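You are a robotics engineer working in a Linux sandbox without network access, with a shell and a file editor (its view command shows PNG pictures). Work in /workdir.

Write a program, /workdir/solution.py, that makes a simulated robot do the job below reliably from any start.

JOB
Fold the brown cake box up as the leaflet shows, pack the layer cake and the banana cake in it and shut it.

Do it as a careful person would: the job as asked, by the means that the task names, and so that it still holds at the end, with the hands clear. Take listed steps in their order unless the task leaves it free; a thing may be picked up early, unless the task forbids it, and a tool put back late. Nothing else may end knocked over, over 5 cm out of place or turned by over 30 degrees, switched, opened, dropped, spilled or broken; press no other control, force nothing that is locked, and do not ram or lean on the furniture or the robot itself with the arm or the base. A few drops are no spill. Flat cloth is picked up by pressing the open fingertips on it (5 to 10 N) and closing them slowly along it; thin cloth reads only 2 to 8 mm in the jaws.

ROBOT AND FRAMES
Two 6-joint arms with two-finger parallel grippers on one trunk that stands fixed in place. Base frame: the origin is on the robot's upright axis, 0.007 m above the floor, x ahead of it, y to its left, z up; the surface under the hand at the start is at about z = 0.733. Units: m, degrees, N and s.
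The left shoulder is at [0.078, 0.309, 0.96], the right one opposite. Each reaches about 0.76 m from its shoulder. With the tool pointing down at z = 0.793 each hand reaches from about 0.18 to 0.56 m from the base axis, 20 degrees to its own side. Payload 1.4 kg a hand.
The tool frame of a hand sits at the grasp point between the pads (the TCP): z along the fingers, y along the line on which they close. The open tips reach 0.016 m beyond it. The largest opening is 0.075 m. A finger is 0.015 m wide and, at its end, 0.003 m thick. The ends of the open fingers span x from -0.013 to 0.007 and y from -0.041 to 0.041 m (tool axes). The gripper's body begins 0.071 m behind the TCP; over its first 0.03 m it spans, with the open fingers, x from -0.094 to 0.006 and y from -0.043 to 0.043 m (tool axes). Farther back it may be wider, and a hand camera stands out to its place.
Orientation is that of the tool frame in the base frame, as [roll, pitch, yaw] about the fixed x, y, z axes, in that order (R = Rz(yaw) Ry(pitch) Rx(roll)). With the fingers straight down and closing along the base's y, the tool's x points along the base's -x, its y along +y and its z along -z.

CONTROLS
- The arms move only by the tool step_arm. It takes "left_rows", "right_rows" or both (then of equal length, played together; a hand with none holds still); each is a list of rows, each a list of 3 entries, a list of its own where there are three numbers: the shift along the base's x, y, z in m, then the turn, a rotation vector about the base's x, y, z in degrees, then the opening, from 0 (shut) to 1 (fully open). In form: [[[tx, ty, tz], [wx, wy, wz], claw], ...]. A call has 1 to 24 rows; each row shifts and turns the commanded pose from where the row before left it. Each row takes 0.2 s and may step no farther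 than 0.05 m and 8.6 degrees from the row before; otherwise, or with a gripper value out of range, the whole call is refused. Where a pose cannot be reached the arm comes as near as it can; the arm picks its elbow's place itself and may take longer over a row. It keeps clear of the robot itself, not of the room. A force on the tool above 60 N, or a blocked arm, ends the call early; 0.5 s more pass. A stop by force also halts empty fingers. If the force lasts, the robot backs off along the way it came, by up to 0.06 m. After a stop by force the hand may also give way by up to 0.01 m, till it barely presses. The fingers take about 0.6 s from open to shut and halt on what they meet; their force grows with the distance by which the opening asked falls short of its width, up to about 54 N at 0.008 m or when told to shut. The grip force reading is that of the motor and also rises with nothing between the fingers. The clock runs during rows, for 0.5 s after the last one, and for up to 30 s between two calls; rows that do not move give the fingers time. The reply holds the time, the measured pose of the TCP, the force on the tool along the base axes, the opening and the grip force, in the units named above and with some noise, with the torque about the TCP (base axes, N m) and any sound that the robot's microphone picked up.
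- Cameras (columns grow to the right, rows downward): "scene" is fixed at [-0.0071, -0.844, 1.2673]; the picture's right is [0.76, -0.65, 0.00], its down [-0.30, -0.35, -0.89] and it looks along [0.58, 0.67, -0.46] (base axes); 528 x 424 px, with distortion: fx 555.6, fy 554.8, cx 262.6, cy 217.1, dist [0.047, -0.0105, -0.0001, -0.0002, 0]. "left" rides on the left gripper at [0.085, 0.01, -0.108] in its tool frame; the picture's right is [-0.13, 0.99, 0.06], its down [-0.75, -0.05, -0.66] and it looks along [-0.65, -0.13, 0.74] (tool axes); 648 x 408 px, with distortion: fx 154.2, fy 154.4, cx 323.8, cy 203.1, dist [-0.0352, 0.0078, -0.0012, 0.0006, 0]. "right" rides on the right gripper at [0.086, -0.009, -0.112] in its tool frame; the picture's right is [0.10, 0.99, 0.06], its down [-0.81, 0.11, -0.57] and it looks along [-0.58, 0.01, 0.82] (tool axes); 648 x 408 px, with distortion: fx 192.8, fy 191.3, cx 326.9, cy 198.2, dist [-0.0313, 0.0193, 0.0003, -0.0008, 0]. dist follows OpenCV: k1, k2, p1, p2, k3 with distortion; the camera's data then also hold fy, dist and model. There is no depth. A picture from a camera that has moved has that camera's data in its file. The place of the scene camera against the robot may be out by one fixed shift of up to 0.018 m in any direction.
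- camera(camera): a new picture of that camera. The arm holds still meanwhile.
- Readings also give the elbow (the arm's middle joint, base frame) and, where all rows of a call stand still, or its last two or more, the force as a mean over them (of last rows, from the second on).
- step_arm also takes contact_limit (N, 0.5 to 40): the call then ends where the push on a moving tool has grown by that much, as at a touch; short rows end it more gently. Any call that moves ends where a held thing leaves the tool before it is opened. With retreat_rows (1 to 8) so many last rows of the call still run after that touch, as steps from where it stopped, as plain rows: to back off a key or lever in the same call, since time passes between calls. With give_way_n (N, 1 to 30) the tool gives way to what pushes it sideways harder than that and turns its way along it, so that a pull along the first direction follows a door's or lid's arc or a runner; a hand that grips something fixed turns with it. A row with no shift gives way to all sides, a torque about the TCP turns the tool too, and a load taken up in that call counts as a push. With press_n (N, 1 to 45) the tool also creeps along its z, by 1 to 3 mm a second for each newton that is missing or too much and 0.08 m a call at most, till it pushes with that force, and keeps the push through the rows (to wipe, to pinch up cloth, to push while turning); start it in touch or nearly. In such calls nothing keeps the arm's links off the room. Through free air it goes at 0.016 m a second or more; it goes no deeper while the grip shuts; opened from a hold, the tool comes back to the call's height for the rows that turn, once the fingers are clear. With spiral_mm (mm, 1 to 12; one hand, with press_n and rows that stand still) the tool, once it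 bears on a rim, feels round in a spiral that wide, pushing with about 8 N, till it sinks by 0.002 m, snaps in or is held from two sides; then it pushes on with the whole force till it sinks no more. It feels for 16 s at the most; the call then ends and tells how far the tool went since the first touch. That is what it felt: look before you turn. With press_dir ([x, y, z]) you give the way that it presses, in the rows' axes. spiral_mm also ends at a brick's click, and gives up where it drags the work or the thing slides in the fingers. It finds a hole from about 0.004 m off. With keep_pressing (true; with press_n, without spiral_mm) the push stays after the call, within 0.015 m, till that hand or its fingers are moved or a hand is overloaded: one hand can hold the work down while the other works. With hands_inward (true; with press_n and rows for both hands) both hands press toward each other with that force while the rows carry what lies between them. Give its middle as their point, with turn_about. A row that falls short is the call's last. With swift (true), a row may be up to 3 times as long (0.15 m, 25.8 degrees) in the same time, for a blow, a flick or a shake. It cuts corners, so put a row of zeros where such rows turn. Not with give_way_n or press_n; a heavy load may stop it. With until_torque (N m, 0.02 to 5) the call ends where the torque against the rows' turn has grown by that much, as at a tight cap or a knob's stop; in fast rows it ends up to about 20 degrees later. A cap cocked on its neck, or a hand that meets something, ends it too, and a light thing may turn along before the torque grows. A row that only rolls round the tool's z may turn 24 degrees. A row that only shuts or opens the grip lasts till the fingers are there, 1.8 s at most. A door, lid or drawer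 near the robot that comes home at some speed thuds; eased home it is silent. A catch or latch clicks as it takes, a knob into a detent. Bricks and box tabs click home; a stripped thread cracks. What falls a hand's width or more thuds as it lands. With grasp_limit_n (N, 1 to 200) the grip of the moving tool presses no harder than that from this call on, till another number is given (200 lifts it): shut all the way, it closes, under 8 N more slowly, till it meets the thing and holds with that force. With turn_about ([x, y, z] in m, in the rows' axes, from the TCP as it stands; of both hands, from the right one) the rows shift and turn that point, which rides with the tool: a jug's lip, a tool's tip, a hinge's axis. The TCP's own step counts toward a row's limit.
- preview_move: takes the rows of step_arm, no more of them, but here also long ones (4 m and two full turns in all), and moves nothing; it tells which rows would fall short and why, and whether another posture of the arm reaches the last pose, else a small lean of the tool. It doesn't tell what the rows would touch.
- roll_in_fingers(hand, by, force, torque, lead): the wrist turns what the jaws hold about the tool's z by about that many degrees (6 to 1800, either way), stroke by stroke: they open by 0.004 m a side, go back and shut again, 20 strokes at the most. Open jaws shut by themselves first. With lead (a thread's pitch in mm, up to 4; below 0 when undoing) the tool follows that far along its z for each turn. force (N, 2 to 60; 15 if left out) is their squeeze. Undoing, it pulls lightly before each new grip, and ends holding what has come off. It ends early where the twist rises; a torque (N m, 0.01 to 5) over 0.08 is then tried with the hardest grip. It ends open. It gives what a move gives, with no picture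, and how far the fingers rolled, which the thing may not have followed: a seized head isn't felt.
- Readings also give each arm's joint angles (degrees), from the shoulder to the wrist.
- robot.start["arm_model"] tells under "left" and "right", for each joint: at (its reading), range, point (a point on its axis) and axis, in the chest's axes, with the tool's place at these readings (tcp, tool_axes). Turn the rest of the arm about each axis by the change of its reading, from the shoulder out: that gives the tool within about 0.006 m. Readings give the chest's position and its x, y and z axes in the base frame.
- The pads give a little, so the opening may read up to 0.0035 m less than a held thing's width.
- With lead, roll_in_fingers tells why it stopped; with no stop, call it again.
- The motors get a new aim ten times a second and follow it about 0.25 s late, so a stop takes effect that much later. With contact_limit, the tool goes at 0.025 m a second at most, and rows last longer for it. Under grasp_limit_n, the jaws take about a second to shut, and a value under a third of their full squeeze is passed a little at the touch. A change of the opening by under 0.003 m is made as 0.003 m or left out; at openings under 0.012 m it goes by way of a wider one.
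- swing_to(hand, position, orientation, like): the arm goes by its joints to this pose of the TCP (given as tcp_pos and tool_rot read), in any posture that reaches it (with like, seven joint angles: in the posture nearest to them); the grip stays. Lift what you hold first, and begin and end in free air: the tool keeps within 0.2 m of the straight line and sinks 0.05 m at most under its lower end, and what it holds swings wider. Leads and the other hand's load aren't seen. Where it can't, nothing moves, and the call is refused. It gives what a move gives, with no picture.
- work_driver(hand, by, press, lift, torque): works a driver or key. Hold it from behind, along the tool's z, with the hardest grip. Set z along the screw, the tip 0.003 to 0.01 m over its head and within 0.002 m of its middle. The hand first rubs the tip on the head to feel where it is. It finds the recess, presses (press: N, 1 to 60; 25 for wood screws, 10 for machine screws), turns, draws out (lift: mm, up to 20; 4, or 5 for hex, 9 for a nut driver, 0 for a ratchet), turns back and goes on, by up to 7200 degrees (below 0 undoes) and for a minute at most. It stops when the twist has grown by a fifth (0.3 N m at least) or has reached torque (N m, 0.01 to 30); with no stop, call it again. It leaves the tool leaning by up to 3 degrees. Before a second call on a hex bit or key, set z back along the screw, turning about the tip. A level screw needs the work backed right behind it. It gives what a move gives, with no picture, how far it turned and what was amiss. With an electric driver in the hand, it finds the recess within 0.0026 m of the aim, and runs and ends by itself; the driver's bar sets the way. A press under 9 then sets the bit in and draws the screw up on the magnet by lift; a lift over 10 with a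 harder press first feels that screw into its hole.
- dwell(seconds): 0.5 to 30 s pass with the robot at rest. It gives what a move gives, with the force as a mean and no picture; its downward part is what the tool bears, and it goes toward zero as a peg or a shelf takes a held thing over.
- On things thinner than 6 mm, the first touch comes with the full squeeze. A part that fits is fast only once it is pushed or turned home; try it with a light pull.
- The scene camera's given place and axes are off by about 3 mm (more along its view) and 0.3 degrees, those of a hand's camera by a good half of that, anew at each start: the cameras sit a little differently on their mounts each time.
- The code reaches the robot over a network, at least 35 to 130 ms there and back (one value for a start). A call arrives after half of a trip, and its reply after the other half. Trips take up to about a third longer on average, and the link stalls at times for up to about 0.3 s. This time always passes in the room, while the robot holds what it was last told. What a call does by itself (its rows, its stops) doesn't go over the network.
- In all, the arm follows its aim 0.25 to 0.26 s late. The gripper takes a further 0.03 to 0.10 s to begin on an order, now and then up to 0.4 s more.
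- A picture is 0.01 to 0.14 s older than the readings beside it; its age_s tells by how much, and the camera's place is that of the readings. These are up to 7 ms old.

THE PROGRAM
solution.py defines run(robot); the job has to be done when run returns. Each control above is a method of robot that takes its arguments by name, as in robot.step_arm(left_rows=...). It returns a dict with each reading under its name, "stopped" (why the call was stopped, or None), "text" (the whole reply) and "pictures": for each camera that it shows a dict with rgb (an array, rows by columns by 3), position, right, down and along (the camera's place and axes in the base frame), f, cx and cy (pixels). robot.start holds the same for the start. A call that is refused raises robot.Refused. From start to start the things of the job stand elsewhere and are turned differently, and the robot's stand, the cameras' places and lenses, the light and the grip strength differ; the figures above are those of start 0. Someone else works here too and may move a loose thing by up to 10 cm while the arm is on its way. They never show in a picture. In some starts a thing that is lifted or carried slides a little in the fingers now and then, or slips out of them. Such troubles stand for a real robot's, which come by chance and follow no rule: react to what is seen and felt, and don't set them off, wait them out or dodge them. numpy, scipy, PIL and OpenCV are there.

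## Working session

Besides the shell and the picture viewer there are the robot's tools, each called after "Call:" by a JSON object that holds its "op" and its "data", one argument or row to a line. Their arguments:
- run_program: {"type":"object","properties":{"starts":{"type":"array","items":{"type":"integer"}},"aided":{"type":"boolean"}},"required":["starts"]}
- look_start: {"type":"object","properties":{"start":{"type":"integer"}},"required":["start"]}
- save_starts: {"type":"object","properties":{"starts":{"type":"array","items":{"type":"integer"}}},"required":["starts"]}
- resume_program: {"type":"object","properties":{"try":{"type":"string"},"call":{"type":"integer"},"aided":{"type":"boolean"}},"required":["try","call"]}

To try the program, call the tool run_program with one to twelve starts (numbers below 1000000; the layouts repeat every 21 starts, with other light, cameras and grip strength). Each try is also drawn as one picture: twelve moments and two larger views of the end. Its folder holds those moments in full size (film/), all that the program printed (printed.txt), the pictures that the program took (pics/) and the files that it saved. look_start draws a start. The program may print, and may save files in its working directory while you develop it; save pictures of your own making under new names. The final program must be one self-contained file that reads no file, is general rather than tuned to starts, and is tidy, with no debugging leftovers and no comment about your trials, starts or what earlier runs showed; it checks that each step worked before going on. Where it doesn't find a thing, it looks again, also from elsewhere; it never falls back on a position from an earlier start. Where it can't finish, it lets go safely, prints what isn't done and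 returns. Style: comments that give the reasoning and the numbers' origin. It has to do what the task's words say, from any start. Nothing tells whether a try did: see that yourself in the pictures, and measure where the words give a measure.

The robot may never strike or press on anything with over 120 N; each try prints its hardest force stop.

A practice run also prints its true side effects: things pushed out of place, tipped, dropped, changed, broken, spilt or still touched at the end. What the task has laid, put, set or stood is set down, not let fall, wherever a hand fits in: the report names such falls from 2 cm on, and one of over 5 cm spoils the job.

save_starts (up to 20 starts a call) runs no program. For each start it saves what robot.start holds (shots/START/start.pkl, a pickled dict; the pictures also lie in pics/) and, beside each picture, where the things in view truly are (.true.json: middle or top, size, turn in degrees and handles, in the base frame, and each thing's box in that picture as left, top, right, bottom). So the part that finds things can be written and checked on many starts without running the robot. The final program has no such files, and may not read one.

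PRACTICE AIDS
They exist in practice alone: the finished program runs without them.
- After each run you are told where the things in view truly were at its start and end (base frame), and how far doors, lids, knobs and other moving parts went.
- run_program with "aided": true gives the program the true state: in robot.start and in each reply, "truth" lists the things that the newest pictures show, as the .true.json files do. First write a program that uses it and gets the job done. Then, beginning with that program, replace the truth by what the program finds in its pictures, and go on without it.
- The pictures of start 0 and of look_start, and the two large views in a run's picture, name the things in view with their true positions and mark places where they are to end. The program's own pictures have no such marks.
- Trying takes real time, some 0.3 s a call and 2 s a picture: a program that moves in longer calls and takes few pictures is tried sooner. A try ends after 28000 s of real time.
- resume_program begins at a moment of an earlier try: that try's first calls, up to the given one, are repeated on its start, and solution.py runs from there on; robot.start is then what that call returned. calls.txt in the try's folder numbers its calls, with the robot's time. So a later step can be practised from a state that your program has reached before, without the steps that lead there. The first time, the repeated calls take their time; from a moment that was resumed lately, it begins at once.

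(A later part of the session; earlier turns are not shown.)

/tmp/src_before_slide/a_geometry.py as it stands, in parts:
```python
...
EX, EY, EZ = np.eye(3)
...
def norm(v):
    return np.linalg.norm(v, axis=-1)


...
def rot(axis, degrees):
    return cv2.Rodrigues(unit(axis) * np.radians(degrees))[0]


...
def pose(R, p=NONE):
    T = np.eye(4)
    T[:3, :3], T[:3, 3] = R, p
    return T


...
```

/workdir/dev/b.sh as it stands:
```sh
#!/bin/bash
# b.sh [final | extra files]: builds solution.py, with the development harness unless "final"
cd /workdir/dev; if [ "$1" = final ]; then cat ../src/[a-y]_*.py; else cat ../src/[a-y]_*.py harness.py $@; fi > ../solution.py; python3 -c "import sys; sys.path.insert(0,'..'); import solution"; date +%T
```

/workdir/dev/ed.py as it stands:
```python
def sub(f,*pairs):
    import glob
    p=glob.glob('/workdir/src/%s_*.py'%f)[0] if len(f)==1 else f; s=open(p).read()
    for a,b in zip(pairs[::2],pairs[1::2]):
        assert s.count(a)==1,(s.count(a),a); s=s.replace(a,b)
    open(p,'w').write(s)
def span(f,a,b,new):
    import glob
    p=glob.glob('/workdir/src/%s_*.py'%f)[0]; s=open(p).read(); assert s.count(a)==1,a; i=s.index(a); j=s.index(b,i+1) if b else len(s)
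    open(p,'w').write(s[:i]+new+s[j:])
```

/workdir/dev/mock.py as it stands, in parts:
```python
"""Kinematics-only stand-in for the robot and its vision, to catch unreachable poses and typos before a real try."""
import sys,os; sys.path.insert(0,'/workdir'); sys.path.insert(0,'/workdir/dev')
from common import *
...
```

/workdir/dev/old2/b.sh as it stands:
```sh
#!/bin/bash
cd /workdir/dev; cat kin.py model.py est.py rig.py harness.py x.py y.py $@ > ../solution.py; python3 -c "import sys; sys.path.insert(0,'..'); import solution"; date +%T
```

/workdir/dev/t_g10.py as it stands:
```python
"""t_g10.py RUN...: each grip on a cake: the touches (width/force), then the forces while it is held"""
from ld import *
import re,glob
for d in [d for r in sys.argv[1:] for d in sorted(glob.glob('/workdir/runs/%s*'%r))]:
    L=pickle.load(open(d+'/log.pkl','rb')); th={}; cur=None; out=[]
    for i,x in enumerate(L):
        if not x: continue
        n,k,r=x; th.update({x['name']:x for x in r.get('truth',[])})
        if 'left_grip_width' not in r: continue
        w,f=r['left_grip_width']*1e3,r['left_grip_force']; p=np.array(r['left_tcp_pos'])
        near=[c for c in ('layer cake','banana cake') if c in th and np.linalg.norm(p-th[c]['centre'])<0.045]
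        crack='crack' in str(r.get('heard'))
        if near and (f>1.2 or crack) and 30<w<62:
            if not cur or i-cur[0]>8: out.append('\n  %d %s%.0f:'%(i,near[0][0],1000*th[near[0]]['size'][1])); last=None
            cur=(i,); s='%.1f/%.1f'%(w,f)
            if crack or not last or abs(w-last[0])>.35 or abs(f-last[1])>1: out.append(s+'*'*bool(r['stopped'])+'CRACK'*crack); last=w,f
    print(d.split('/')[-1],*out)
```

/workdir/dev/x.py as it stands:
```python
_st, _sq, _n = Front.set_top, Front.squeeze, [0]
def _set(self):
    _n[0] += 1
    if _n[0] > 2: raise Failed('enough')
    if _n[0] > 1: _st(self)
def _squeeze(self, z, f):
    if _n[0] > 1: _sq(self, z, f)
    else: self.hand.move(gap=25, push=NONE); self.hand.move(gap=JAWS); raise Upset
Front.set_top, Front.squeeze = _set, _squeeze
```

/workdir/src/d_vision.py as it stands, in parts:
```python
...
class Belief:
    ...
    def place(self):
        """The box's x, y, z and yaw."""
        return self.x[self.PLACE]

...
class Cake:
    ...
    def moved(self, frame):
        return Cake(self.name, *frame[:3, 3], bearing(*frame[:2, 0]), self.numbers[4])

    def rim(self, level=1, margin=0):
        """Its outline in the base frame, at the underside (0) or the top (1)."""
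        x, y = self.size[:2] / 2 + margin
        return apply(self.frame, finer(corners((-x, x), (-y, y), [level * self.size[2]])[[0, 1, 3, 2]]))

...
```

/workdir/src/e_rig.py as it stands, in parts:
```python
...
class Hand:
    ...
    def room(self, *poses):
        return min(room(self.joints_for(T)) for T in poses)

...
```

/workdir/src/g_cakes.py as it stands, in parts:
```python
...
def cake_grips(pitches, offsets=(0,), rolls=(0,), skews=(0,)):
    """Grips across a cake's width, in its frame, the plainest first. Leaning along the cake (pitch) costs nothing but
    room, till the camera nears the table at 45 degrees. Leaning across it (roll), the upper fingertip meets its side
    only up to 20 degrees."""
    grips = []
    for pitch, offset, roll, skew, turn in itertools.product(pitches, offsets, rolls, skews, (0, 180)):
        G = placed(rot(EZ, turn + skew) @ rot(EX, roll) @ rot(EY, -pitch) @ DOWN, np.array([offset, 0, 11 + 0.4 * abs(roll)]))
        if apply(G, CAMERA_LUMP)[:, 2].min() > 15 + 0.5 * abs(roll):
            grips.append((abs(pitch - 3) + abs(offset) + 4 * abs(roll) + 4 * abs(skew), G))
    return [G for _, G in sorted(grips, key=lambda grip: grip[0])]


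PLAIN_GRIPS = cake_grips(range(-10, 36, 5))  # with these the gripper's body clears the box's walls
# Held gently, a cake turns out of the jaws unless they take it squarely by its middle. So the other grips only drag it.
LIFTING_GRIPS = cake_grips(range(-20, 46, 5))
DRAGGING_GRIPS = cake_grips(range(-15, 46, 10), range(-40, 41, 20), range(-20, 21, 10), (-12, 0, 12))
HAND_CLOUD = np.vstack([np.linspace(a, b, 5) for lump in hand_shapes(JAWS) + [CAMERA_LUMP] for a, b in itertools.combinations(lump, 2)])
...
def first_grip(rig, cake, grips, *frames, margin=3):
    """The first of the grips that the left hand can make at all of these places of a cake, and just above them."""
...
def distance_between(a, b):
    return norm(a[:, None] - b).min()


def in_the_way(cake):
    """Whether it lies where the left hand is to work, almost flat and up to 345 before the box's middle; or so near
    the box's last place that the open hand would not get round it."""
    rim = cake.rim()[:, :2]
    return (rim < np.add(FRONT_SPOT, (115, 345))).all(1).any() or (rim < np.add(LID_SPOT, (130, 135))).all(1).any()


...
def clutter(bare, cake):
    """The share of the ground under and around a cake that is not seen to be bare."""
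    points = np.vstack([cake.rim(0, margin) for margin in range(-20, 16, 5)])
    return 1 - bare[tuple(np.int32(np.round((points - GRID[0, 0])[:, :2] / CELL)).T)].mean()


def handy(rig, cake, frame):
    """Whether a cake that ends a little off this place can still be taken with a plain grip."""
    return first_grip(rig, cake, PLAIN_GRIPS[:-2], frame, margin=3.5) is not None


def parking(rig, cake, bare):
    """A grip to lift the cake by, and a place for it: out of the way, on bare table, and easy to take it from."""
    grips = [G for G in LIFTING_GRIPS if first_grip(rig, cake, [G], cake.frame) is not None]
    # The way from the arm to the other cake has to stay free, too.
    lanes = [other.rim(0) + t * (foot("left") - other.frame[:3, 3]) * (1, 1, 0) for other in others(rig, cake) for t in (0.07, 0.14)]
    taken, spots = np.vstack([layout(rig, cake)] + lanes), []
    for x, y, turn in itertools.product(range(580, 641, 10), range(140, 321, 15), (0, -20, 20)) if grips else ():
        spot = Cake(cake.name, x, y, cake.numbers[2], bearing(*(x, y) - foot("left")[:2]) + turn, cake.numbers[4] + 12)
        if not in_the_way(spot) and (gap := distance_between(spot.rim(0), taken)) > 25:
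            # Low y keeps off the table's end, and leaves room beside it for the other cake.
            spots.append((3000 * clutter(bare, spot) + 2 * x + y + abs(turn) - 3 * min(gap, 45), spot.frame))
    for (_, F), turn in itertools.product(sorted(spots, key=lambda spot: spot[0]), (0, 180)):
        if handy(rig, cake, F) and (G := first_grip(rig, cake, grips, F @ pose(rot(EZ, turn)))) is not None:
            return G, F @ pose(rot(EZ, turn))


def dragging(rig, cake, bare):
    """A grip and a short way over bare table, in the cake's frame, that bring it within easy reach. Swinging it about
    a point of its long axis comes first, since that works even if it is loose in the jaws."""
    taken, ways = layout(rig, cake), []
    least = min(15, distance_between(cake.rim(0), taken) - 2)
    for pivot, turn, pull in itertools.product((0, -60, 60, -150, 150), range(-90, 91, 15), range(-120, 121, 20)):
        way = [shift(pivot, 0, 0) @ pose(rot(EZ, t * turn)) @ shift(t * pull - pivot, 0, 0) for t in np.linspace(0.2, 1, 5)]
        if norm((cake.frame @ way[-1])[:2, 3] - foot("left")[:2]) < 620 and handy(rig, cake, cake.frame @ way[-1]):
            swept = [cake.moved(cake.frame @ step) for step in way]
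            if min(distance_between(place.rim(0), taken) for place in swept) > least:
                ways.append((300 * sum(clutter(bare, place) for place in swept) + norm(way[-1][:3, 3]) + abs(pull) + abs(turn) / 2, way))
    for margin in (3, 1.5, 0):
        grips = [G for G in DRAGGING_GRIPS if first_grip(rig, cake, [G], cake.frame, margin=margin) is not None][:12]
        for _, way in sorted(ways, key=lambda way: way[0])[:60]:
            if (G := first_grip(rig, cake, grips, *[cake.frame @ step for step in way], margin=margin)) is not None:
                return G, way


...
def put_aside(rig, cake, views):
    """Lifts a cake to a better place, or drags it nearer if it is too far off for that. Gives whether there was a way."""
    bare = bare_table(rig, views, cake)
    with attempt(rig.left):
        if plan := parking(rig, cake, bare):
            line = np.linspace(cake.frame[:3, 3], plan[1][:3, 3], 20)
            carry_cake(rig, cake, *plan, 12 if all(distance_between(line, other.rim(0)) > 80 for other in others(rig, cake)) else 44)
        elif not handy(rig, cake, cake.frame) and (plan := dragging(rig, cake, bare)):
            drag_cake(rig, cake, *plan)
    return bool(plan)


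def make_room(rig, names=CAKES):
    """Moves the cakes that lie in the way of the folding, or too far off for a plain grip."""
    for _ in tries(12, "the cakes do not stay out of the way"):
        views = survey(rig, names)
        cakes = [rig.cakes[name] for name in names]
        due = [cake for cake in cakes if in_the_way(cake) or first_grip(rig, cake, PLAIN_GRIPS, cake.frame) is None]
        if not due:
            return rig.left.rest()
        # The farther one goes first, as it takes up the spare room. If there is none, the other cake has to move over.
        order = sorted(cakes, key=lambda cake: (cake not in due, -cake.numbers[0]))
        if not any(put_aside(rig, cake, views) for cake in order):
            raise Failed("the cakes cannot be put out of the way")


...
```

```bash
cd /workdir/dev; cat > /tmp/e2.py <<'E'
import sys; sys.path.insert(0,'/workdir/dev')
from ed import *
sub('g',"cake_grips(range(-15, 46, 10), range(-40, 41, 20), range(-20, 21, 10), (-12, 0, 12))","cake_grips((0, 15, 30, 40, 45), range(-40, 41, 20), (0, -10, 10, -18, 18, -25, 25), (0, -12, 12))",
"only up to 20 degrees","only up to 25 degrees",
"elif not handy(rig, cake, cake.frame) and (plan","elif not liftable(rig, cake) and (plan",
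"grips = [G for G in LIFTING_GRIPS if first_grip(rig, cake, [G], cake.frame) is not None]\n","grips = liftable(rig, cake)\n",
"def parking(",'''def liftable(rig, cake):
    return [G for G in LIFTING_GRIPS if first_grip(rig, cake, [G], cake.frame) is not None]


def parking(''',
"(cake not in due, -cake.numbers[0])","(cake not in due, not liftable(rig, cake), -cake.numbers[0])",
"        # The farther one goes first, as it takes up the spare room. If there is none, the other cake has to move over.\n",
"        # Lifting clears the way for dragging, and the farther cake takes up the spare room. Where there is none, even\n        # a cake that lies well has to move over.\n")
E
python3 /tmp/e2.py; ./b.sh; for s in 0 2 3 4 5 9 11 13 16 18; do echo $s; done | xargs -P2 -I{} sh -c './py mock.py {} | grep -v "is folded" | sed "s/CARRY://g; s/r0o0//g; s/Not done.*//" | cut -c1-200'
```

```text
07:28:30
2 941 138 DRAG:l:p30r25o40>638,285(15,-95,-30) b:p25>610,155 cpu 8
0 984 141 b:p25>610,290 DRAG:l:p30r25o40>600,97(-30,120,45) l:p30>600,155 LIMIT(take_cake/travel J3 2) cpu 9
4 929 141 b:p20>600,275 DRAG:l:p30r18o0>594,111(0,0,-60) l:p30>600,170 cpu 11
5 882 138 l:p20>600,275 DRAG:b:p30r25o0>626,173(30,52,-60) cpu 9
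9 904 138 b:p30>600,230 l:p40>610,320 cpu 7
Stopped, because the cakes do not stay out of the way. 
3 513 52 b:p20>600,245 b:p20>600,245 b:p20>600,245 b:p20>600,245 b:p20>600,245 b:p20>600,245 b:p20>600,245 b:p20>600,245 b:p20>600,245 b:p20>600,245 LIMIT(rest/travel J3 27) LIMIT(rest/travel J4 11) c
11 859 135 DRAG:b:p30r18o0>626,282(5,-19,-75) cpu 9
13 960 141 b:p20>600,260 DRAG:l:p30r25o0>579,68(3,-85,30) l:p30>610,155 cpu 9
18 904 138 b:p25>610,185 l:p45>610,275 cpu 7
16 935 141 l:p20>600,260 DRAG:b:p24r25o0s>595,141(-30,-52,-60) b:p30>610,155 cpu 9
```

```bash
cd /workdir/dev; cat > /tmp/e2.py <<'E'
import sys; sys.path.insert(0,'/workdir/dev')
from ed import *
span('g','def handy','def liftable','')
sub('g',"cake_grips(range(-20, 46, 5))","cake_grips(range(-20, 46, 5), (0, -8, 8))","abs(pitch - 3) + abs(offset) +","abs(pitch - 3) + abs(offset) / 2 + 15 * bool(offset) +",
'''        if handy(rig, cake, F) and (G := first_grip(rig, cake, grips, F @ pose(rot(EZ, turn)))) is not None:
''','''        handy = first_grip(rig, cake, PLAIN_GRIPS[-6:-2], F, margin=3.5) is not None  # even if it lands a little off
        if handy and (G := first_grip(rig, cake, grips, F @ pose(rot(EZ, turn)))) is not None:
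''')
span('g','        if norm((cake.frame @ way[-1])','    for margin in (3, 1.5, 0)','''        swept = [cake.moved(cake.frame @ step) for step in way]
        if first_grip(rig, cake, PLAIN_GRIPS[-2:], swept[-1].frame) is not None:
            if min(distance_between(place.rim(0), taken) for place in swept) > least:
                effort = norm(way[-1][:3, 3]) + abs(pull) + abs(turn) / 2 + 40 * in_the_way(swept[-1])
                ways.append((effort + 300 * sum(clutter(bare, place) for place in swept), way))
''')
sub('g',"(0, -60, 60, -150, 150), range(-90, 91, 15), range(-120, 121, 20)","(0, -60, 60, -150, 150), range(-90, 91, 15), range(-90, 91, 15)")
E
python3 /tmp/e2.py; ./b.sh; for s in 0 2 3 4 5 9 11 13 16 18; do echo $s; done | xargs -P2 -I{} sh -c './py mock.py {} | grep -v "is folded" | sed "s/CARRY://g; s/r0o0//g; s/Not done.*//" | cut -c1-200'
```

```text
07:29:47
2 944 138 DRAG:l:p30r25o40>668,227(32,-32,-45) b:p20>600,320 cpu 9
0 933 138 b:p25>610,290 DRAG:l:p30r25o40>624,137(6,90,30) LIMIT(take_cake/travel J3 2) cpu 9
3 848 138 b:p20>600,245 DRAG:l:p45r0o20>649,137(-8,-30,-30) cpu 9
4 929 141 b:p20>600,275 DRAG:l:p15r18o0>594,111(0,0,-30) l:p35>600,170 cpu 10
5 883 138 l:p20>600,275 DRAG:b:p40r25o-20>641,128(0,15,-90) cpu 9
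9 904 138 b:p30>600,230 l:p40>610,320 cpu 8
11 859 135 DRAG:b:p30r18o20>646,283(0,0,-90) cpu 9
13 960 141 b:p20>600,260 DRAG:l:p30r25o0>623,88(-5,-37,30) l:p35>610,155 cpu 9
18 904 138 b:p25>610,185 l:p45>610,275 cpu 8
16 921 141 l:p20>600,260 DRAG:b:p30r25o0>628,110(-8,-13,60) b:p35>610,155 cpu 9
```

```bash
cd /workdir/dev; echo "LAST=1" > x.py; ./b.sh x.py
```

```text
07:30:39
```

Call:
{"op": "run_program", "data": {
  "starts": [16,23,21,32,34,26],
  "aided": true
}}

```text
start 16: the program ran to its end; ended at 349 s after 263 calls; force stops 0; side effects: none; picture: runs/082_start16/film.png
truly, at the start (base frame, m): brown cake box middle [0.391, -0.223, 0.749], turned 170.0 degrees; layer cake middle [0.436, 0.025, 0.763], turned -148.0 degrees; brown cake box inside top [0.391, -0.225, 0.751], turned 170.0 degrees; banana cake middle [0.639, 0.1, 0.763], turned -103.0 degrees; brown cake box right side middle [0.275, -0.202, 0.749], turned to -0.0 degrees (shut 90.0, open 0.0); brown cake box right back ear middle [0.256, -0.308, 0.749], turned to 0.0 degrees (shut 90.0, open 0.0); brown cake box back wall middle [0.372, -0.33, 0.749], turned to -0.0 degrees (shut 90.0, open 0.0); brown cake box right front ear middle [0.294, -0.096, 0.749], turned to -0.0 degrees (shut 90.0, open 0.0); brown cake box front wall middle [0.41, -0.116, 0.749], turned to -0.0 degrees (shut 90.0, open 0.0); brown cake box wall top middle [0.416, -0.087, 0.749], turned to -0.0 degrees (shut 90.0, open 0.0); brown cake box left side middle [0.508, -0.244, 0.749], turned to 0.0 degrees (shut 90.0, open 0.0); brown cake box inner wall middle [0.421, -0.058, 0.749], turned to -0.0 degrees (shut 90.0, open 0.0); brown cake box right lid wing middle [0.248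, -0.415, 0.749], turned to 0.0 degrees (shut 90.0, open 0.0); brown cake box left back ear middle [0.489, -0.35, 0.749], turned to 0.0 degrees (shut 90.0, open 0.0); brown cake box lid middle [0.354, -0.431, 0.749], turned to 0.0 degrees (shut 90.0, open 0.0); brown cake box left front ear middle [0.526, -0.138, 0.749], turned to -0.0 degrees (shut 90.0, open 0.0)
truly, at the end (base frame, m): brown cake box middle [0.391, -0.223, 0.749], turned 170.0 degrees; layer cake middle [0.584, 0.259, 0.763], turned 176.0 degrees; brown cake box inside top [0.391, -0.225, 0.751], turned 170.0 degrees; banana cake middle [0.588, 0.156, 0.763], turned -15.0 degrees; brown cake box lid middle [0.354, -0.431, 0.749], turned to 0.0 degrees (shut 90.0, open 0.0); brown cake box right lid wing middle [0.248, -0.415, 0.749], turned to 0.0 degrees (shut 90.0, open 0.0); brown cake box back wall middle [0.372, -0.33, 0.749], turned to -0.0 degrees (shut 90.0, open 0.0); brown cake box lid flap middle [0.337, -0.528, 0.749], turned to 0.0 degrees (shut 90.0, open 0.0); brown cake box right back ear middle [0.256, -0.308, 0.749], turned to 0.0 degrees (shut 90.0, open 0.0); brown cake box left lid wing middle [0.46, -0.453, 0.749], turned to 0.0 degrees (shut 90.0, open 0.0); brown cake box left back ear middle [0.489, -0.35, 0.749], turned to 0.0 degrees (shut 90.0, open 0.0); brown cake box right side middle [0.275, -0.202, 0.749], turned to -0.0 degrees (shut 90.0, open 0.0); brown cake box left side middle [0.508, -0.244, 0.749], turned to 0.0 degrees (shut 90.0, open 0.0); brown cake box front wall middle [0.41, -0.116, 0.749], turned to -0.0 degrees (shut 90.0, open 0.0); brown cake box right front ear middle [0.294, -0.096, 0.749], turned to -0.0 degrees (shut 90.0, open 0.0); brown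 cake box wall top middle [0.416, -0.087, 0.749], turned to -0.0 degrees (shut 90.0, open 0.0)
truly, parts that move: brown cake box right side turns from 90 (shut) to 0 (open) degrees: -0 at the start, -0 to -0 on the way, -0 at the end; brown cake box right back ear turns from 90 (shut) to 0 (open) degrees: 0 at the start, 0 to 0 on the way, 0 at the end; brown cake box back wall turns from 90 (shut) to 0 (open) degrees: -0 at the start, -0 to -0 on the way, -0 at the end; brown cake box right front ear turns from 90 (shut) to 0 (open) degrees: -0 at the start, -0 to -0 on the way, -0 at the end; brown cake box front wall turns from 90 (shut) to 0 (open) degrees: -0 at the start, -0 to -0 on the way, -0 at the end; brown cake box wall top turns from 90 (shut) to 0 (open) degrees: -0 at the start, -0 to -0 on the way, -0 at the end; brown cake box left side turns from 90 (shut) to 0 (open) degrees: 0 at the start, 0 to 0 on the way, 0 at the end; brown cake box inner wall turns from 90 (shut) to 0 (open) degrees: -0 at the start, -0 to -0 on the way, -0 at the end
The box is folded, packed and shut.

start 23: the program ran to its end; ended at 195 s after 135 calls; force stops 0; side effects: none; picture: runs/082_start23/film.png
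truly, at the start (base frame, m): brown cake box middle [0.519, -0.135, 0.742], turned 161.0 degrees; layer cake middle [0.713, 0.225, 0.757], turned -137.0 degrees; brown cake box inside top [0.518, -0.137, 0.744], turned 161.0 degrees; banana cake middle [0.48, 0.166, 0.757], turned -134.0 degrees; brown cake box lid flap middle [0.417, -0.428, 0.742], turned to 0.0 degrees (shut 90.0, open 0.0); brown cake box right lid wing middle [0.347, -0.302, 0.742], turned to 0.0 degrees (shut 90.0, open 0.0); brown cake box lid middle [0.449, -0.335, 0.742], turned to 0.0 degrees (shut 90.0, open 0.0); brown cake box right back ear middle [0.372, -0.198, 0.742], turned to 0.0 degrees (shut 90.0, open 0.0); brown cake box left lid wing middle [0.55, -0.373, 0.742], turned to 0.0 degrees (shut 90.0, open 0.0); brown cake box back wall middle [0.483, -0.237, 0.742], turned to -0.0 degrees (shut 90.0, open 0.0)
truly, at the end (base frame, m): brown cake box middle [0.519, -0.135, 0.742], turned 161.0 degrees; layer cake middle [0.673, 0.324, 0.757], turned -178.0 degrees; brown cake box inside top [0.518, -0.137, 0.744], turned 161.0 degrees; banana cake middle [0.601, 0.167, 0.757], turned 166.0 degrees; brown cake box lid flap middle [0.417, -0.428, 0.742], turned to 0.0 degrees (shut 90.0, open 0.0); brown cake box right lid wing middle [0.347, -0.302, 0.742], turned to 0.0 degrees (shut 90.0, open 0.0); brown cake box lid middle [0.449, -0.335, 0.742], turned to 0.0 degrees (shut 90.0, open 0.0); brown cake box right back ear middle [0.372, -0.198, 0.742], turned to 0.0 degrees (shut 90.0, open 0.0); brown cake box left lid wing middle [0.55, -0.373, 0.742], turned to 0.0 degrees (shut 90.0, open 0.0); brown cake box back wall middle [0.483, -0.237, 0.742], turned to -0.0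 degrees (shut 90.0, open 0.0); brown cake box left back ear middle [0.595, -0.276, 0.742], turned to 0.0 degrees (shut 90.0, open 0.0); brown cake box right side middle [0.407, -0.096, 0.742], turned to -0.0 degrees (shut 90.0, open 0.0); brown cake box right front ear middle [0.443, 0.005, 0.742], turned to -0.0 degrees (shut 90.0, open 0.0); brown cake box left side middle [0.631, -0.174, 0.742], turned to 0.0 degrees (shut 90.0, open 0.0); brown cake box inner wall middle [0.574, 0.023, 0.742], turned to -0.0 degrees (shut 90.0, open 0.0)
truly, parts that move: brown cake box lid flap turns from 90 (shut) to 0 (open) degrees: 0 at the start, 0 to 0 on the way, 0 at the end; brown cake box right lid wing turns from 90 (shut) to 0 (open) degrees: 0 at the start, 0 to 0 on the way, 0 at the end; brown cake box lid turns from 90 (shut) to 0 (open) degrees: 0 at the start, 0 to 0 on the way, 0 at the end; brown cake box right back ear turns from 90 (shut) to 0 (open) degrees: 0 at the start, 0 to 0 on the way, 0 at the end; brown cake box left lid wing turns from 90 (shut) to 0 (open) degrees: 0 at the start, 0 to 0 on the way, 0 at the end; brown cake box back wall turns from 90 (shut) to 0 (open) degrees: -0 at the start, -0 to -0 on the way, -0 at the end; brown cake box left back ear turns from 90 (shut) to 0 (open) degrees: 0 at the start, 0 to 0 on the way, 0 at the end; brown cake box right side turns from 90 (shut) to 0 (open) degrees: -0 at the start, -0 to -0 on the way, -0 at the end
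The box is folded, packed and shut.

start 21: the program ran to its end; ended at 648 s after 523 calls; force stops 0; side effects: none; picture: runs/082_start21/film.png
truly, at the start (base frame, m): brown cake box middle [0.466, -0.208, 0.734], turned -168.0 degrees; layer cake middle [0.714, 0.145, 0.75], turned 99.0 degrees; brown cake box inside top [0.466, -0.21, 0.736], turned -168.0 degrees; banana cake middle [0.474, 0.204, 0.75], turned 91.0 degrees; brown cake box right lid wing middle [0.404, -0.44, 0.734], turned to 0.0 degrees (shut 90.0, open 0.0); brown cake box right back ear middle [0.372, -0.338, 0.734], turned to 0.0 degrees (shut 90.0, open 0.0); brown cake box lid flap middle [0.528, -0.512, 0.734], turned to 0.0 degrees (shut 90.0, open 0.0); brown cake box lid middle [0.509, -0.415, 0.734], turned to 0.0 degrees (shut 90.0, open 0.0); brown cake box back wall middle [0.488, -0.315, 0.734], turned to -0.0 degrees (shut 90.0, open 0.0); brown cake box right side middle [0.35, -0.232, 0.734], turned to 0.0 degrees (shut 90.0, open 0.0); brown cake box left lid wing middle [0.615, -0.397, 0.734], turned to 0.0 degrees (shut 90.0, open 0.0); brown cake box left back ear middle [0.603, -0.29, 0.734], turned to 0.0 degrees (shut 90.0, open 0.0)
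truly, at the end (base frame, m): brown cake box middle [0.466, -0.208, 0.734], turned -168.0 degrees; layer cake middle [0.608, 0.156, 0.75], turned 146.0 degrees; brown cake box inside top [0.466, -0.21, 0.736], turned -168.0 degrees; banana cake middle [0.6, 0.303, 0.75], turned -180.0 degrees; brown cake box right lid wing middle [0.404, -0.44, 0.734], turned to 0.0 degrees (shut 90.0, open 0.0); brown cake box right back ear middle [0.372, -0.338, 0.734], turned to 0.0 degrees (shut 90.0, open 0.0); brown cake box lid middle [0.509, -0.415, 0.734], turned to 0.0 degrees (shut 90.0, open 0.0); brown cake box right side middle [0.35, -0.232, 0.734], turned to 0.0 degrees (shut 90.0, open 0.0); brown cake box back wall middle [0.488, -0.315, 0.734], turned to -0.0 degrees (shut 90.0, open 0.0); brown cake box lid flap middle [0.528, -0.512, 0.734], turned to 0.0 degrees (shut 90.0, open 0.0); brown cake box left lid wing middle [0.615, -0.397, 0.734], turned to 0.0 degrees (shut 90.0, open 0.0); brown cake box right front ear middle [0.329, -0.127, 0.734], turned to -0.0 degrees (shut 90.0, open 0.0); brown cake box left back ear middle [0.603, -0.29, 0.734], turned to 0.0 degrees (shut 90.0, open 0.0); brown cake box front wall middle [0.444, -0.102, 0.734], turned to -0.0 degrees (shut 90.0, open 0.0); brown cake box left side middle [0.582, -0.185, 0.734], turned to 0.0 degrees (shut 90.0, open 0.0); brown cake box wall top middle [0.438, -0.073, 0.734], turned to -0.0 degrees (shut 90.0, open 0.0)
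truly, parts that move: brown cake box right lid wing turns from 90 (shut) to 0 (open) degrees: 0 at the start, 0 to 0 on the way, 0 at the end; brown cake box right back ear turns from 90 (shut) to 0 (open) degrees: 0 at the start, 0 to 0 on the way, 0 at the end; brown cake box lid flap turns from 90 (shut) to 0 (open) degrees: 0 at the start, 0 to 0 on the way, 0 at the end; brown cake box lid turns from 90 (shut) to 0 (open) degrees: 0 at the start, 0 to 0 on the way, 0 at the end; brown cake box back wall turns from 90 (shut) to 0 (open) degrees: -0 at the start, -0 to -0 on the way, -0 at the end; brown cake box right side turns from 90 (shut) to 0 (open) degrees: 0 at the start, 0 to 0 on the way, 0 at the end; brown cake box left lid wing turns from 90 (shut) to 0 (open) degrees: 0 at the start, 0 to 0 on the way, 0 at the end; brown cake box left back ear turns from 90 (shut) to 0 (open) degrees: 0 at the start, 0 to 0 on the way, 0 at the end
The box is folded, packed and shut.

start 32: the program ran to its end; ended at 117 s after 83 calls; force stops 0; side effects: none; picture: runs/082_start32/film.png
truly, at the start (base frame, m): brown cake box middle [0.489, -0.079, 0.749], turned -177.0 degrees; layer cake middle [0.625, 0.158, 0.763], turned 174.0 degrees; brown cake box inside top [0.49, -0.08, 0.751], turned -177.0 degrees; banana cake middle [0.645, 0.283, 0.763], turned -102.0 degrees; brown cake box right side middle [0.371, -0.085, 0.749], turned to 0.0 degrees (shut 90.0, open 0.0); brown cake box right back ear middle [0.378, -0.193, 0.749], turned to 0.0 degrees (shut 90.0, open 0.0); brown cake box right front ear middle [0.366, 0.022, 0.749], turned to -0.0 degrees (shut 90.0, open 0.0); brown cake box back wall middle [0.495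, -0.187, 0.749], turned to -0.0 degrees (shut 90.0, open 0.0); brown cake box front wall middle [0.483, 0.029, 0.749], turned to -0.0 degrees (shut 90.0, open 0.0); brown cake box right lid wing middle [0.394, -0.299, 0.749], turned to 0.0 degrees (shut 90.0, open 0.0); brown cake box wall top middle [0.482, 0.059, 0.749], turned to -0.0 degrees (shut 90.0, open 0.0); brown cake box inner wall middle [0.48, 0.089, 0.749], turned to -0.0 degrees (shut 90.0, open 0.0); brown cake box lid middle [0.501, -0.29, 0.749], turned to 0.0 degrees (shut 90.0, open 0.0); brown cake box left side middle [0.607, -0.072, 0.749], turned to 0.0 degrees (shut 90.0, open 0.0); brown cake box left back ear middle [0.613, -0.18, 0.749], turned to 0.0 degrees (shut 90.0, open 0.0); brown cake box left front ear middle [0.601, 0.035, 0.749], turned to -0.0 degrees (shut 90.0, open 0.0)
truly, at the end (base frame, m): brown cake box middle [0.489, -0.079, 0.749], turned -177.0 degrees; layer cake middle [0.625, 0.158, 0.763], turned 174.0 degrees; banana cake middle [0.647, 0.282, 0.763], turned -146.0 degrees; brown cake box right lid wing middle [0.394, -0.299, 0.749], turned to 0.0 degrees (shut 90.0, open 0.0); brown cake box lid flap middle [0.507, -0.388, 0.749], turned to 0.0 degrees (shut 90.0, open 0.0); brown cake box lid middle [0.501, -0.29, 0.749], turned to 0.0 degrees (shut 90.0, open 0.0); brown cake box right back ear middle [0.378, -0.193, 0.749], turned to 0.0 degrees (shut 90.0, open 0.0); brown cake box back wall middle [0.495, -0.187, 0.749], turned to -0.0 degrees (shut 90.0, open 0.0); brown cake box inner wall middle [0.48, 0.089, 0.749], turned to -0.0 degrees (shut 90.0, open 0.0); brown cake box right front ear middle [0.366, 0.022, 0.749], turned to -0.0 degrees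 (shut 90.0, open 0.0); brown cake box left lid wing middle [0.609, -0.287, 0.749], turned to 0.0 degrees (shut 90.0, open 0.0); brown cake box right side middle [0.371, -0.085, 0.749], turned to 0.0 degrees (shut 90.0, open 0.0); brown cake box front wall middle [0.483, 0.029, 0.749], turned to -0.0 degrees (shut 90.0, open 0.0); brown cake box left back ear middle [0.613, -0.18, 0.749], turned to 0.0 degrees (shut 90.0, open 0.0)
truly, parts that move: brown cake box right side turns from 90 (shut) to 0 (open) degrees: 0 at the start, 0 to 0 on the way, 0 at the end; brown cake box right back ear turns from 90 (shut) to 0 (open) degrees: 0 at the start, 0 to 0 on the way, 0 at the end; brown cake box right front ear turns from 90 (shut) to 0 (open) degrees: -0 at the start, -0 to -0 on the way, -0 at the end; brown cake box back wall turns from 90 (shut) to 0 (open) degrees: -0 at the start, -0 to -0 on the way, -0 at the end; brown cake box front wall turns from 90 (shut) to 0 (open) degrees: -0 at the start, -0 to -0 on the way, -0 at the end; brown cake box right lid wing turns from 90 (shut) to 0 (open) degrees: 0 at the start, 0 to 0 on the way, 0 at the end; brown cake box wall top turns from 90 (shut) to 0 (open) degrees: -0 at the start, -0 to -0 on the way, -0 at the end; brown cake box inner wall turns from 90 (shut) to 0 (open) degrees: -0 at the start, -0 to -0 on the way, -0 at the end
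The box is folded, packed and shut.

start 34: the program ran to its end; ended at 265 s after 197 calls; force stops 0; side effects: none; picture: runs/082_start34/film.png
truly, at the start (base frame, m): brown cake box middle [0.477, -0.186, 0.737], turned -158.0 degrees; layer cake middle [0.66, 0.094, 0.752], turned -74.0 degrees; brown cake box inside top [0.478, -0.188, 0.739], turned -158.0 degrees; banana cake middle [0.524, 0.066, 0.752], turned -166.0 degrees; brown cake box right side middle [0.368, -0.231, 0.737], turned to 0.0 degrees (shut 90.0, open 0.0); brown cake box right front ear middle [0.327, -0.132, 0.737], turned to -0.0 degrees (shut 90.0, open 0.0); brown cake box right back ear middle [0.409, -0.33, 0.737], turned to 0.0 degrees (shut 90.0, open 0.0); brown cake box front wall middle [0.436, -0.086, 0.737], turned to -0.0 degrees (shut 90.0, open 0.0); brown cake box wall top middle [0.424, -0.058, 0.737], turned to -0.0 degrees (shut 90.0, open 0.0); brown cake box inner wall middle [0.413, -0.031, 0.737], turned to -0.0 degrees (shut 90.0, open 0.0); brown cake box back wall middle [0.518, -0.286, 0.737], turned to -0.0 degrees (shut 90.0, open 0.0); brown cake box right lid wing middle [0.46, -0.425, 0.737], turned to 0.0 degrees (shut 90.0, open 0.0); brown cake box left side middle [0.586, -0.141, 0.737], turned to 0.0 degrees (shut 90.0, open 0.0); brown cake box left front ear middle [0.545, -0.042, 0.737], turned to -0.0 degrees (shut 90.0, open 0.0); brown cake box lid middle [0.558, -0.381, 0.737], turned to 0.0 degrees (shut 90.0, open 0.0); brown cake box left back ear middle [0.627, -0.24, 0.737], turned to 0.0 degrees (shut 90.0, open 0.0)
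truly, at the end (base frame, m): brown cake box middle [0.477, -0.186, 0.737], turned -158.0 degrees; layer cake middle [0.615, 0.152, 0.752], turned -15.0 degrees; brown cake box inside top [0.478, -0.188, 0.739], turned -158.0 degrees; banana cake middle [0.605, 0.259, 0.752], turned 175.0 degrees; brown cake box right back ear middle [0.409, -0.33, 0.737], turned to 0.0 degrees (shut 90.0, open 0.0); brown cake box right lid wing middle [0.46, -0.425, 0.737], turned to 0.0 degrees (shut 90.0, open 0.0); brown cake box right side middle [0.368, -0.231, 0.737], turned to 0.0 degrees (shut 90.0, open 0.0); brown cake box back wall middle [0.518, -0.286, 0.737], turned to -0.0 degrees (shut 90.0, open 0.0); brown cake box lid middle [0.558, -0.381, 0.737], turned to 0.0 degrees (shut 90.0, open 0.0); brown cake box lid flap middle [0.595, -0.472, 0.737], turned to 0.0 degrees (shut 90.0, open 0.0); brown cake box right front ear middle [0.327, -0.132, 0.737], turned to -0.0 degrees (shut 90.0, open 0.0); brown cake box left lid wing middle [0.658, -0.343, 0.737], turned to 0.0 degrees (shut 90.0, open 0.0); brown cake box front wall middle [0.436, -0.086, 0.737], turned to -0.0 degrees (shut 90.0, open 0.0); brown cake box left back ear middle [0.627, -0.24, 0.737], turned to 0.0 degrees (shut 90.0, open 0.0); brown cake box wall top middle [0.424, -0.058, 0.737], turned to -0.0 degrees (shut 90.0, open 0.0); brown cake box inner wall middle [0.413, -0.031, 0.737], turned to -0.0 degrees (shut 90.0, open 0.0)
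truly, parts that move: brown cake box right side turns from 90 (shut) to 0 (open) degrees: 0 at the start, 0 to 0 on the way, 0 at the end; brown cake box right front ear turns from 90 (shut) to 0 (open) degrees: -0 at the start, -0 to -0 on the way, -0 at the end; brown cake box right back ear turns from 90 (shut) to 0 (open) degrees: 0 at the start, 0 to 0 on the way, 0 at the end; brown cake box front wall turns from 90 (shut) to 0 (open) degrees: -0 at the start, -0 to -0 on the way, -0 at the end; brown cake box wall top turns from 90 (shut) to 0 (open) degrees: -0 at the start, -0 to -0 on the way, -0 at the end; brown cake box inner wall turns from 90 (shut) to 0 (open) degrees: -0 at the start, -0 to -0 on the way, -0 at the end; brown cake box back wall turns from 90 (shut) to 0 (open) degrees: -0 at the start, -0 to -0 on the way, -0 at the end; brown cake box right lid wing turns from 90 (shut) to 0 (open) degrees: 0 at the start, 0 to 0 on the way, 0 at the end
The box is folded, packed and shut.

start 26: the program ran to its end; ended at 273 s after 192 calls; force stops 0; side effects: none; picture: runs/082_start26/film.png
truly, at the start (base frame, m): brown cake box middle [0.488, -0.129, 0.746], turned 174.0 degrees; layer cake middle [0.45, 0.303, 0.759], turned 161.0 degrees; brown cake box inside top [0.487, -0.131, 0.747], turned 174.0 degrees; banana cake middle [0.654, 0.12, 0.759], turned 58.0 degrees; brown cake box right lid wing middle [0.36, -0.332, 0.746], turned to 0.0 degrees (shut 90.0, open 0.0); brown cake box lid flap middle [0.457, -0.437, 0.746], turned to 0.0 degrees (shut 90.0, open 0.0); brown cake box lid middle [0.467, -0.339, 0.746], turned to 0.0 degrees (shut 90.0, open 0.0); brown cake box right back ear middle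 [0.36, -0.224, 0.746], turned to 0.0 degrees (shut 90.0, open 0.0); brown cake box back wall middle [0.477, -0.237, 0.746], turned to -0.0 degrees (shut 90.0, open 0.0); brown cake box left lid wing middle [0.573, -0.353, 0.746], turned to 0.0 degrees (shut 90.0, open 0.0); brown cake box right side middle [0.37, -0.117, 0.746], turned to 0.0 degrees (shut 90.0, open 0.0); brown cake box left back ear middle [0.594, -0.248, 0.746], turned to 0.0 degrees (shut 90.0, open 0.0)
truly, at the end (base frame, m): brown cake box middle [0.488, -0.129, 0.746], turned 174.0 degrees; layer cake middle [0.603, 0.271, 0.759], turned 177.0 degrees; brown cake box inside top [0.487, -0.131, 0.747], turned 174.0 degrees; banana cake middle [0.62, 0.14, 0.759], turned -36.0 degrees; brown cake box right lid wing middle [0.36, -0.332, 0.746], turned to 0.0 degrees (shut 90.0, open 0.0); brown cake box lid flap middle [0.457, -0.437, 0.746], turned to 0.0 degrees (shut 90.0, open 0.0); brown cake box lid middle [0.467, -0.339, 0.746], turned to 0.0 degrees (shut 90.0, open 0.0); brown cake box right back ear middle [0.36, -0.224, 0.746], turned to 0.0 degrees (shut 90.0, open 0.0); brown cake box back wall middle [0.477, -0.237, 0.746], turned to -0.0 degrees (shut 90.0, open 0.0); brown cake box left lid wing middle [0.573, -0.353, 0.746], turned to 0.0 degrees (shut 90.0, open 0.0); brown cake box right side middle [0.37, -0.117, 0.746], turned to 0.0 degrees (shut 90.0, open 0.0); brown cake box left back ear middle [0.594, -0.248, 0.746], turned to 0.0 degrees (shut 90.0, open 0.0); brown cake box inner wall middle [0.504, 0.038, 0.746], turned to -0.0 degrees (shut 90.0, open 0.0); brown cake box right front ear middle [0.381, -0.01, 0.746], turned to -0.0 degrees (shut 90.0, open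 0.0); brown cake box wall top middle [0.501, 0.008, 0.746], turned to -0.0 degrees (shut 90.0, open 0.0); brown cake box left side middle [0.605, -0.141, 0.746], turned to 0.0 degrees (shut 90.0, open 0.0)
truly, parts that move: brown cake box right lid wing turns from 90 (shut) to 0 (open) degrees: 0 at the start, 0 to 0 on the way, 0 at the end; brown cake box lid flap turns from 90 (shut) to 0 (open) degrees: 0 at the start, 0 to 0 on the way, 0 at the end; brown cake box lid turns from 90 (shut) to 0 (open) degrees: 0 at the start, 0 to 0 on the way, 0 at the end; brown cake box right back ear turns from 90 (shut) to 0 (open) degrees: 0 at the start, 0 to 0 on the way, 0 at the end; brown cake box back wall turns from 90 (shut) to 0 (open) degrees: -0 at the start, -0 to -0 on the way, -0 at the end; brown cake box left lid wing turns from 90 (shut) to 0 (open) degrees: 0 at the start, 0 to 0 on the way, 0 at the end; brown cake box right side turns from 90 (shut) to 0 (open) degrees: 0 at the start, 0 to 0 on the way, 0 at the end; brown cake box left back ear turns from 90 (shut) to 0 (open) degrees: 0 at the start, 0 to 0 on the way, 0 at the end
The box is folded, packed and shut.
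```

```bash
cd /workdir/dev; for d in ../runs/082*; do echo $d | cut -d_ -f2; grep "#1 done" $d/notes.txt | sed 's/r0o0//g; s/_cake//g; s/LEFT //g' | cut -c1-1500; done; ./py t_g10.py 082 | cut -c1-170
```

```text
start16
[261] <39 no lay47> <42 no lay37> <44 no lay37> <46 no lay37> CARRY:l:p25>600,260 <51 lay q82 3,2,1> grip 42.2/43.6+0 4.7N carry: lay584,259,763,0 DRAG:b:p24r25o0s>628,122(-15,-26,60) <107 ban q82 -3,0,0> grip 52.0/43.9+15 3.2N drag: ban631,114,763,0 DRAG:b:p30r18o0>624,135(-29,-8,15) <162 ban q80 -2,-1,-1> grip 48.5/44.6+8 3.4N drag: ban616,130,763,0 <208 no ban70> CARRY:b:p35r0o-8>610,155 <213 ban q85 -2,3,2> grip 42.6/43.2+0 4.9N carry: ban588,156,763,0  #1 done
start21
[521] <39 no ban66> CARRY:b:p25>600,290 <44 ban q93 -1,6,-1> UPSET( carry@44) CARRY:b:p25>600,305 <54 ban q85 0,3,2> grip 46.7/46.0+0 5.6N carry: ban602,302,750,0 CARRY:b:p25>600,305 <107 ban q93 0,1,1> grip 46.2/46.3+0 5.1N carry:  CARRY:b:p25>600,305 <165 ban q91 0,-1,0> grip 46.2/46.3+0 4.7N carry:  CARRY:b:p25>600,305 <215 ban q95 0,1,-1> grip 46.3/45.7+0 4.9N carry:  CARRY:b:p25>600,305 <263 ban q93 -2,1,1> grip 46.3/45.7+0 4.8N carry:  CARRY:b:p25>600,305 <315 ban q96 -2,0,0> grip 46.1/45.3+0 4.9N carry:  CARRY:b:p25>600,305 <368 ban q93 0,0,1> grip 46.7/46.0+0 4.9N carry:  DRAG:l:p24r25o-40s>618,83(44,-106,45) LIMIT(take/travel J3 2) <415 lay q80 10,3,0> LIMIT(take/lower J3 5) LIMIT(drag/take J3 5) LIMIT(take/grip_gently J3 2) grip 56.4/46.7+15 5.4N drag: lay668,123,750,0 CARRY:l:p45>610,155 <471 lay q96 4,-4,0> grip 46.3/46.3+0 4.7N carry: lay608,156,750,0 <518 no lay66>  #1 done
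start23
[133] <39 no lay37> <39 no ban23> DRAG:l:p40r25o0>669,338(-44,-106,-45) <44 lay q89 -6,3,2> grip 55.9/46.7+11 4.3N drag: lay673,324,757,0 <81 no ban30> CARRY:b:p20>600,170 <87 ban q92 -4,0,0> grip 48.2/46.7+0 5.2N carry: ban601,167,757,0 <128 no ban28> <130 no ban39>  #1 done
start26
[190] <39 no ban55> CARRY:l:p20>600,275 <45 lay q91 2,4,0> grip 43.2/42.9+0 4.9N carry: lay603,271,759,0 <88 no ban51> DRAG:b:p40r25o0>652,124(0,0,-75) <93 ban q90 0,3,0> grip 51.5/43.9+11 3.8N drag: ban653,110,759,0 CARRY:b:p40>620,140 <135 ban q85 0,-2,-4> UPSET( carry@135) CARRY:b:p40>620,140 <144 ban q82 2,1,0> grip 43.6/44.3+0 4.7N carry: ban620,140,759,0 <187 no ban55>  #1 done
start32
[81] DRAG:b:p30r18o0>649,286(0,0,-45) <43 ban q93 -3,3,1> grip 51.0/44.6+8 4.3N drag:   #1 done
start34
[195] <39 no ban66> <42 no ban66> CARRY:b:p20>600,260 <48 ban q82 1,1,0> grip 44.7/46.3+0 5.1N carry: ban605,259,752,0 DRAG:l:p37r10o0s>633,114(-26,-15,30) <105 lay q95 3,-4,0> grip 53.0/45.3+9 3.1N drag: lay647,107,752,0 CARRY:l:p40>610,155 <148 lay q95 1,-5,-1> grip 44.7/44.6+0 4.7N carry: lay615,152,752,0  #1 done
082_start16 
  77 l44: 43.4/1.7 42.9/2.7 42.6/4.1 42.2/4.7 
  148 b44: 52.6/2.0 52.0/3.2 
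  197 b44: 49.0/2.8 48.5/3.4 48.2/2.2 
  233 b44: 44.0/1.4 43.4/2.3 43.0/3.7 42.6/4.9 42.4/3.9
082_start21 
  74 b47: 47.6/1.4 47.2/3.5 46.8/4.2 46.7/5.6 46.4/2.7 
  130 b47: 46.9/2.1 46.6/3.6 46.2/5.1 
  188 b47: 46.9/1.4 46.6/3.1 46.3/4.4 
  235 b47: 47.2/1.4 46.8/2.0 46.6/3.7 46.3/4.9 
  286 b47: 46.8/3.0 46.3/4.3 
  335 b47: 46.6/2.5 46.3/3.7 46.1/4.9 
  388 b47: 47.2/1.9 46.9/3.3 46.7/4.9 46.6/3.5 
  494 l47: 46.9/1.6 46.6/2.9 46.3/4.7 46.2/3.3 46.3/4.8
082_start23 
  67 l49: 56.7/1.5 56.3/2.8 55.9/4.3 55.9/3.1 
  107 b49: 48.6/2.9 48.3/4.5
082_start26 
  68 l44: 43.6/3.2 43.6/4.4 43.2/4.5* 43.6/4.9 
  122 b44: 51.5/3.8 51.8/6.2 
  170 b44: 43.6/2.7 43.6/4.7 43.6/3.6
082_start32 
  66 b46: 52.0/1.4 51.5/2.9 51.0/4.3
082_start34 
  74 b46: 45.5/1.7 45.0/3.3 44.7/5.0* 
  131 l46: 54.3/1.6 53.8/2.3 53.0/3.1 53.0/2.0 
  171 l46: 45.5/1.6 45.0/3.4 45.0/4.4
```

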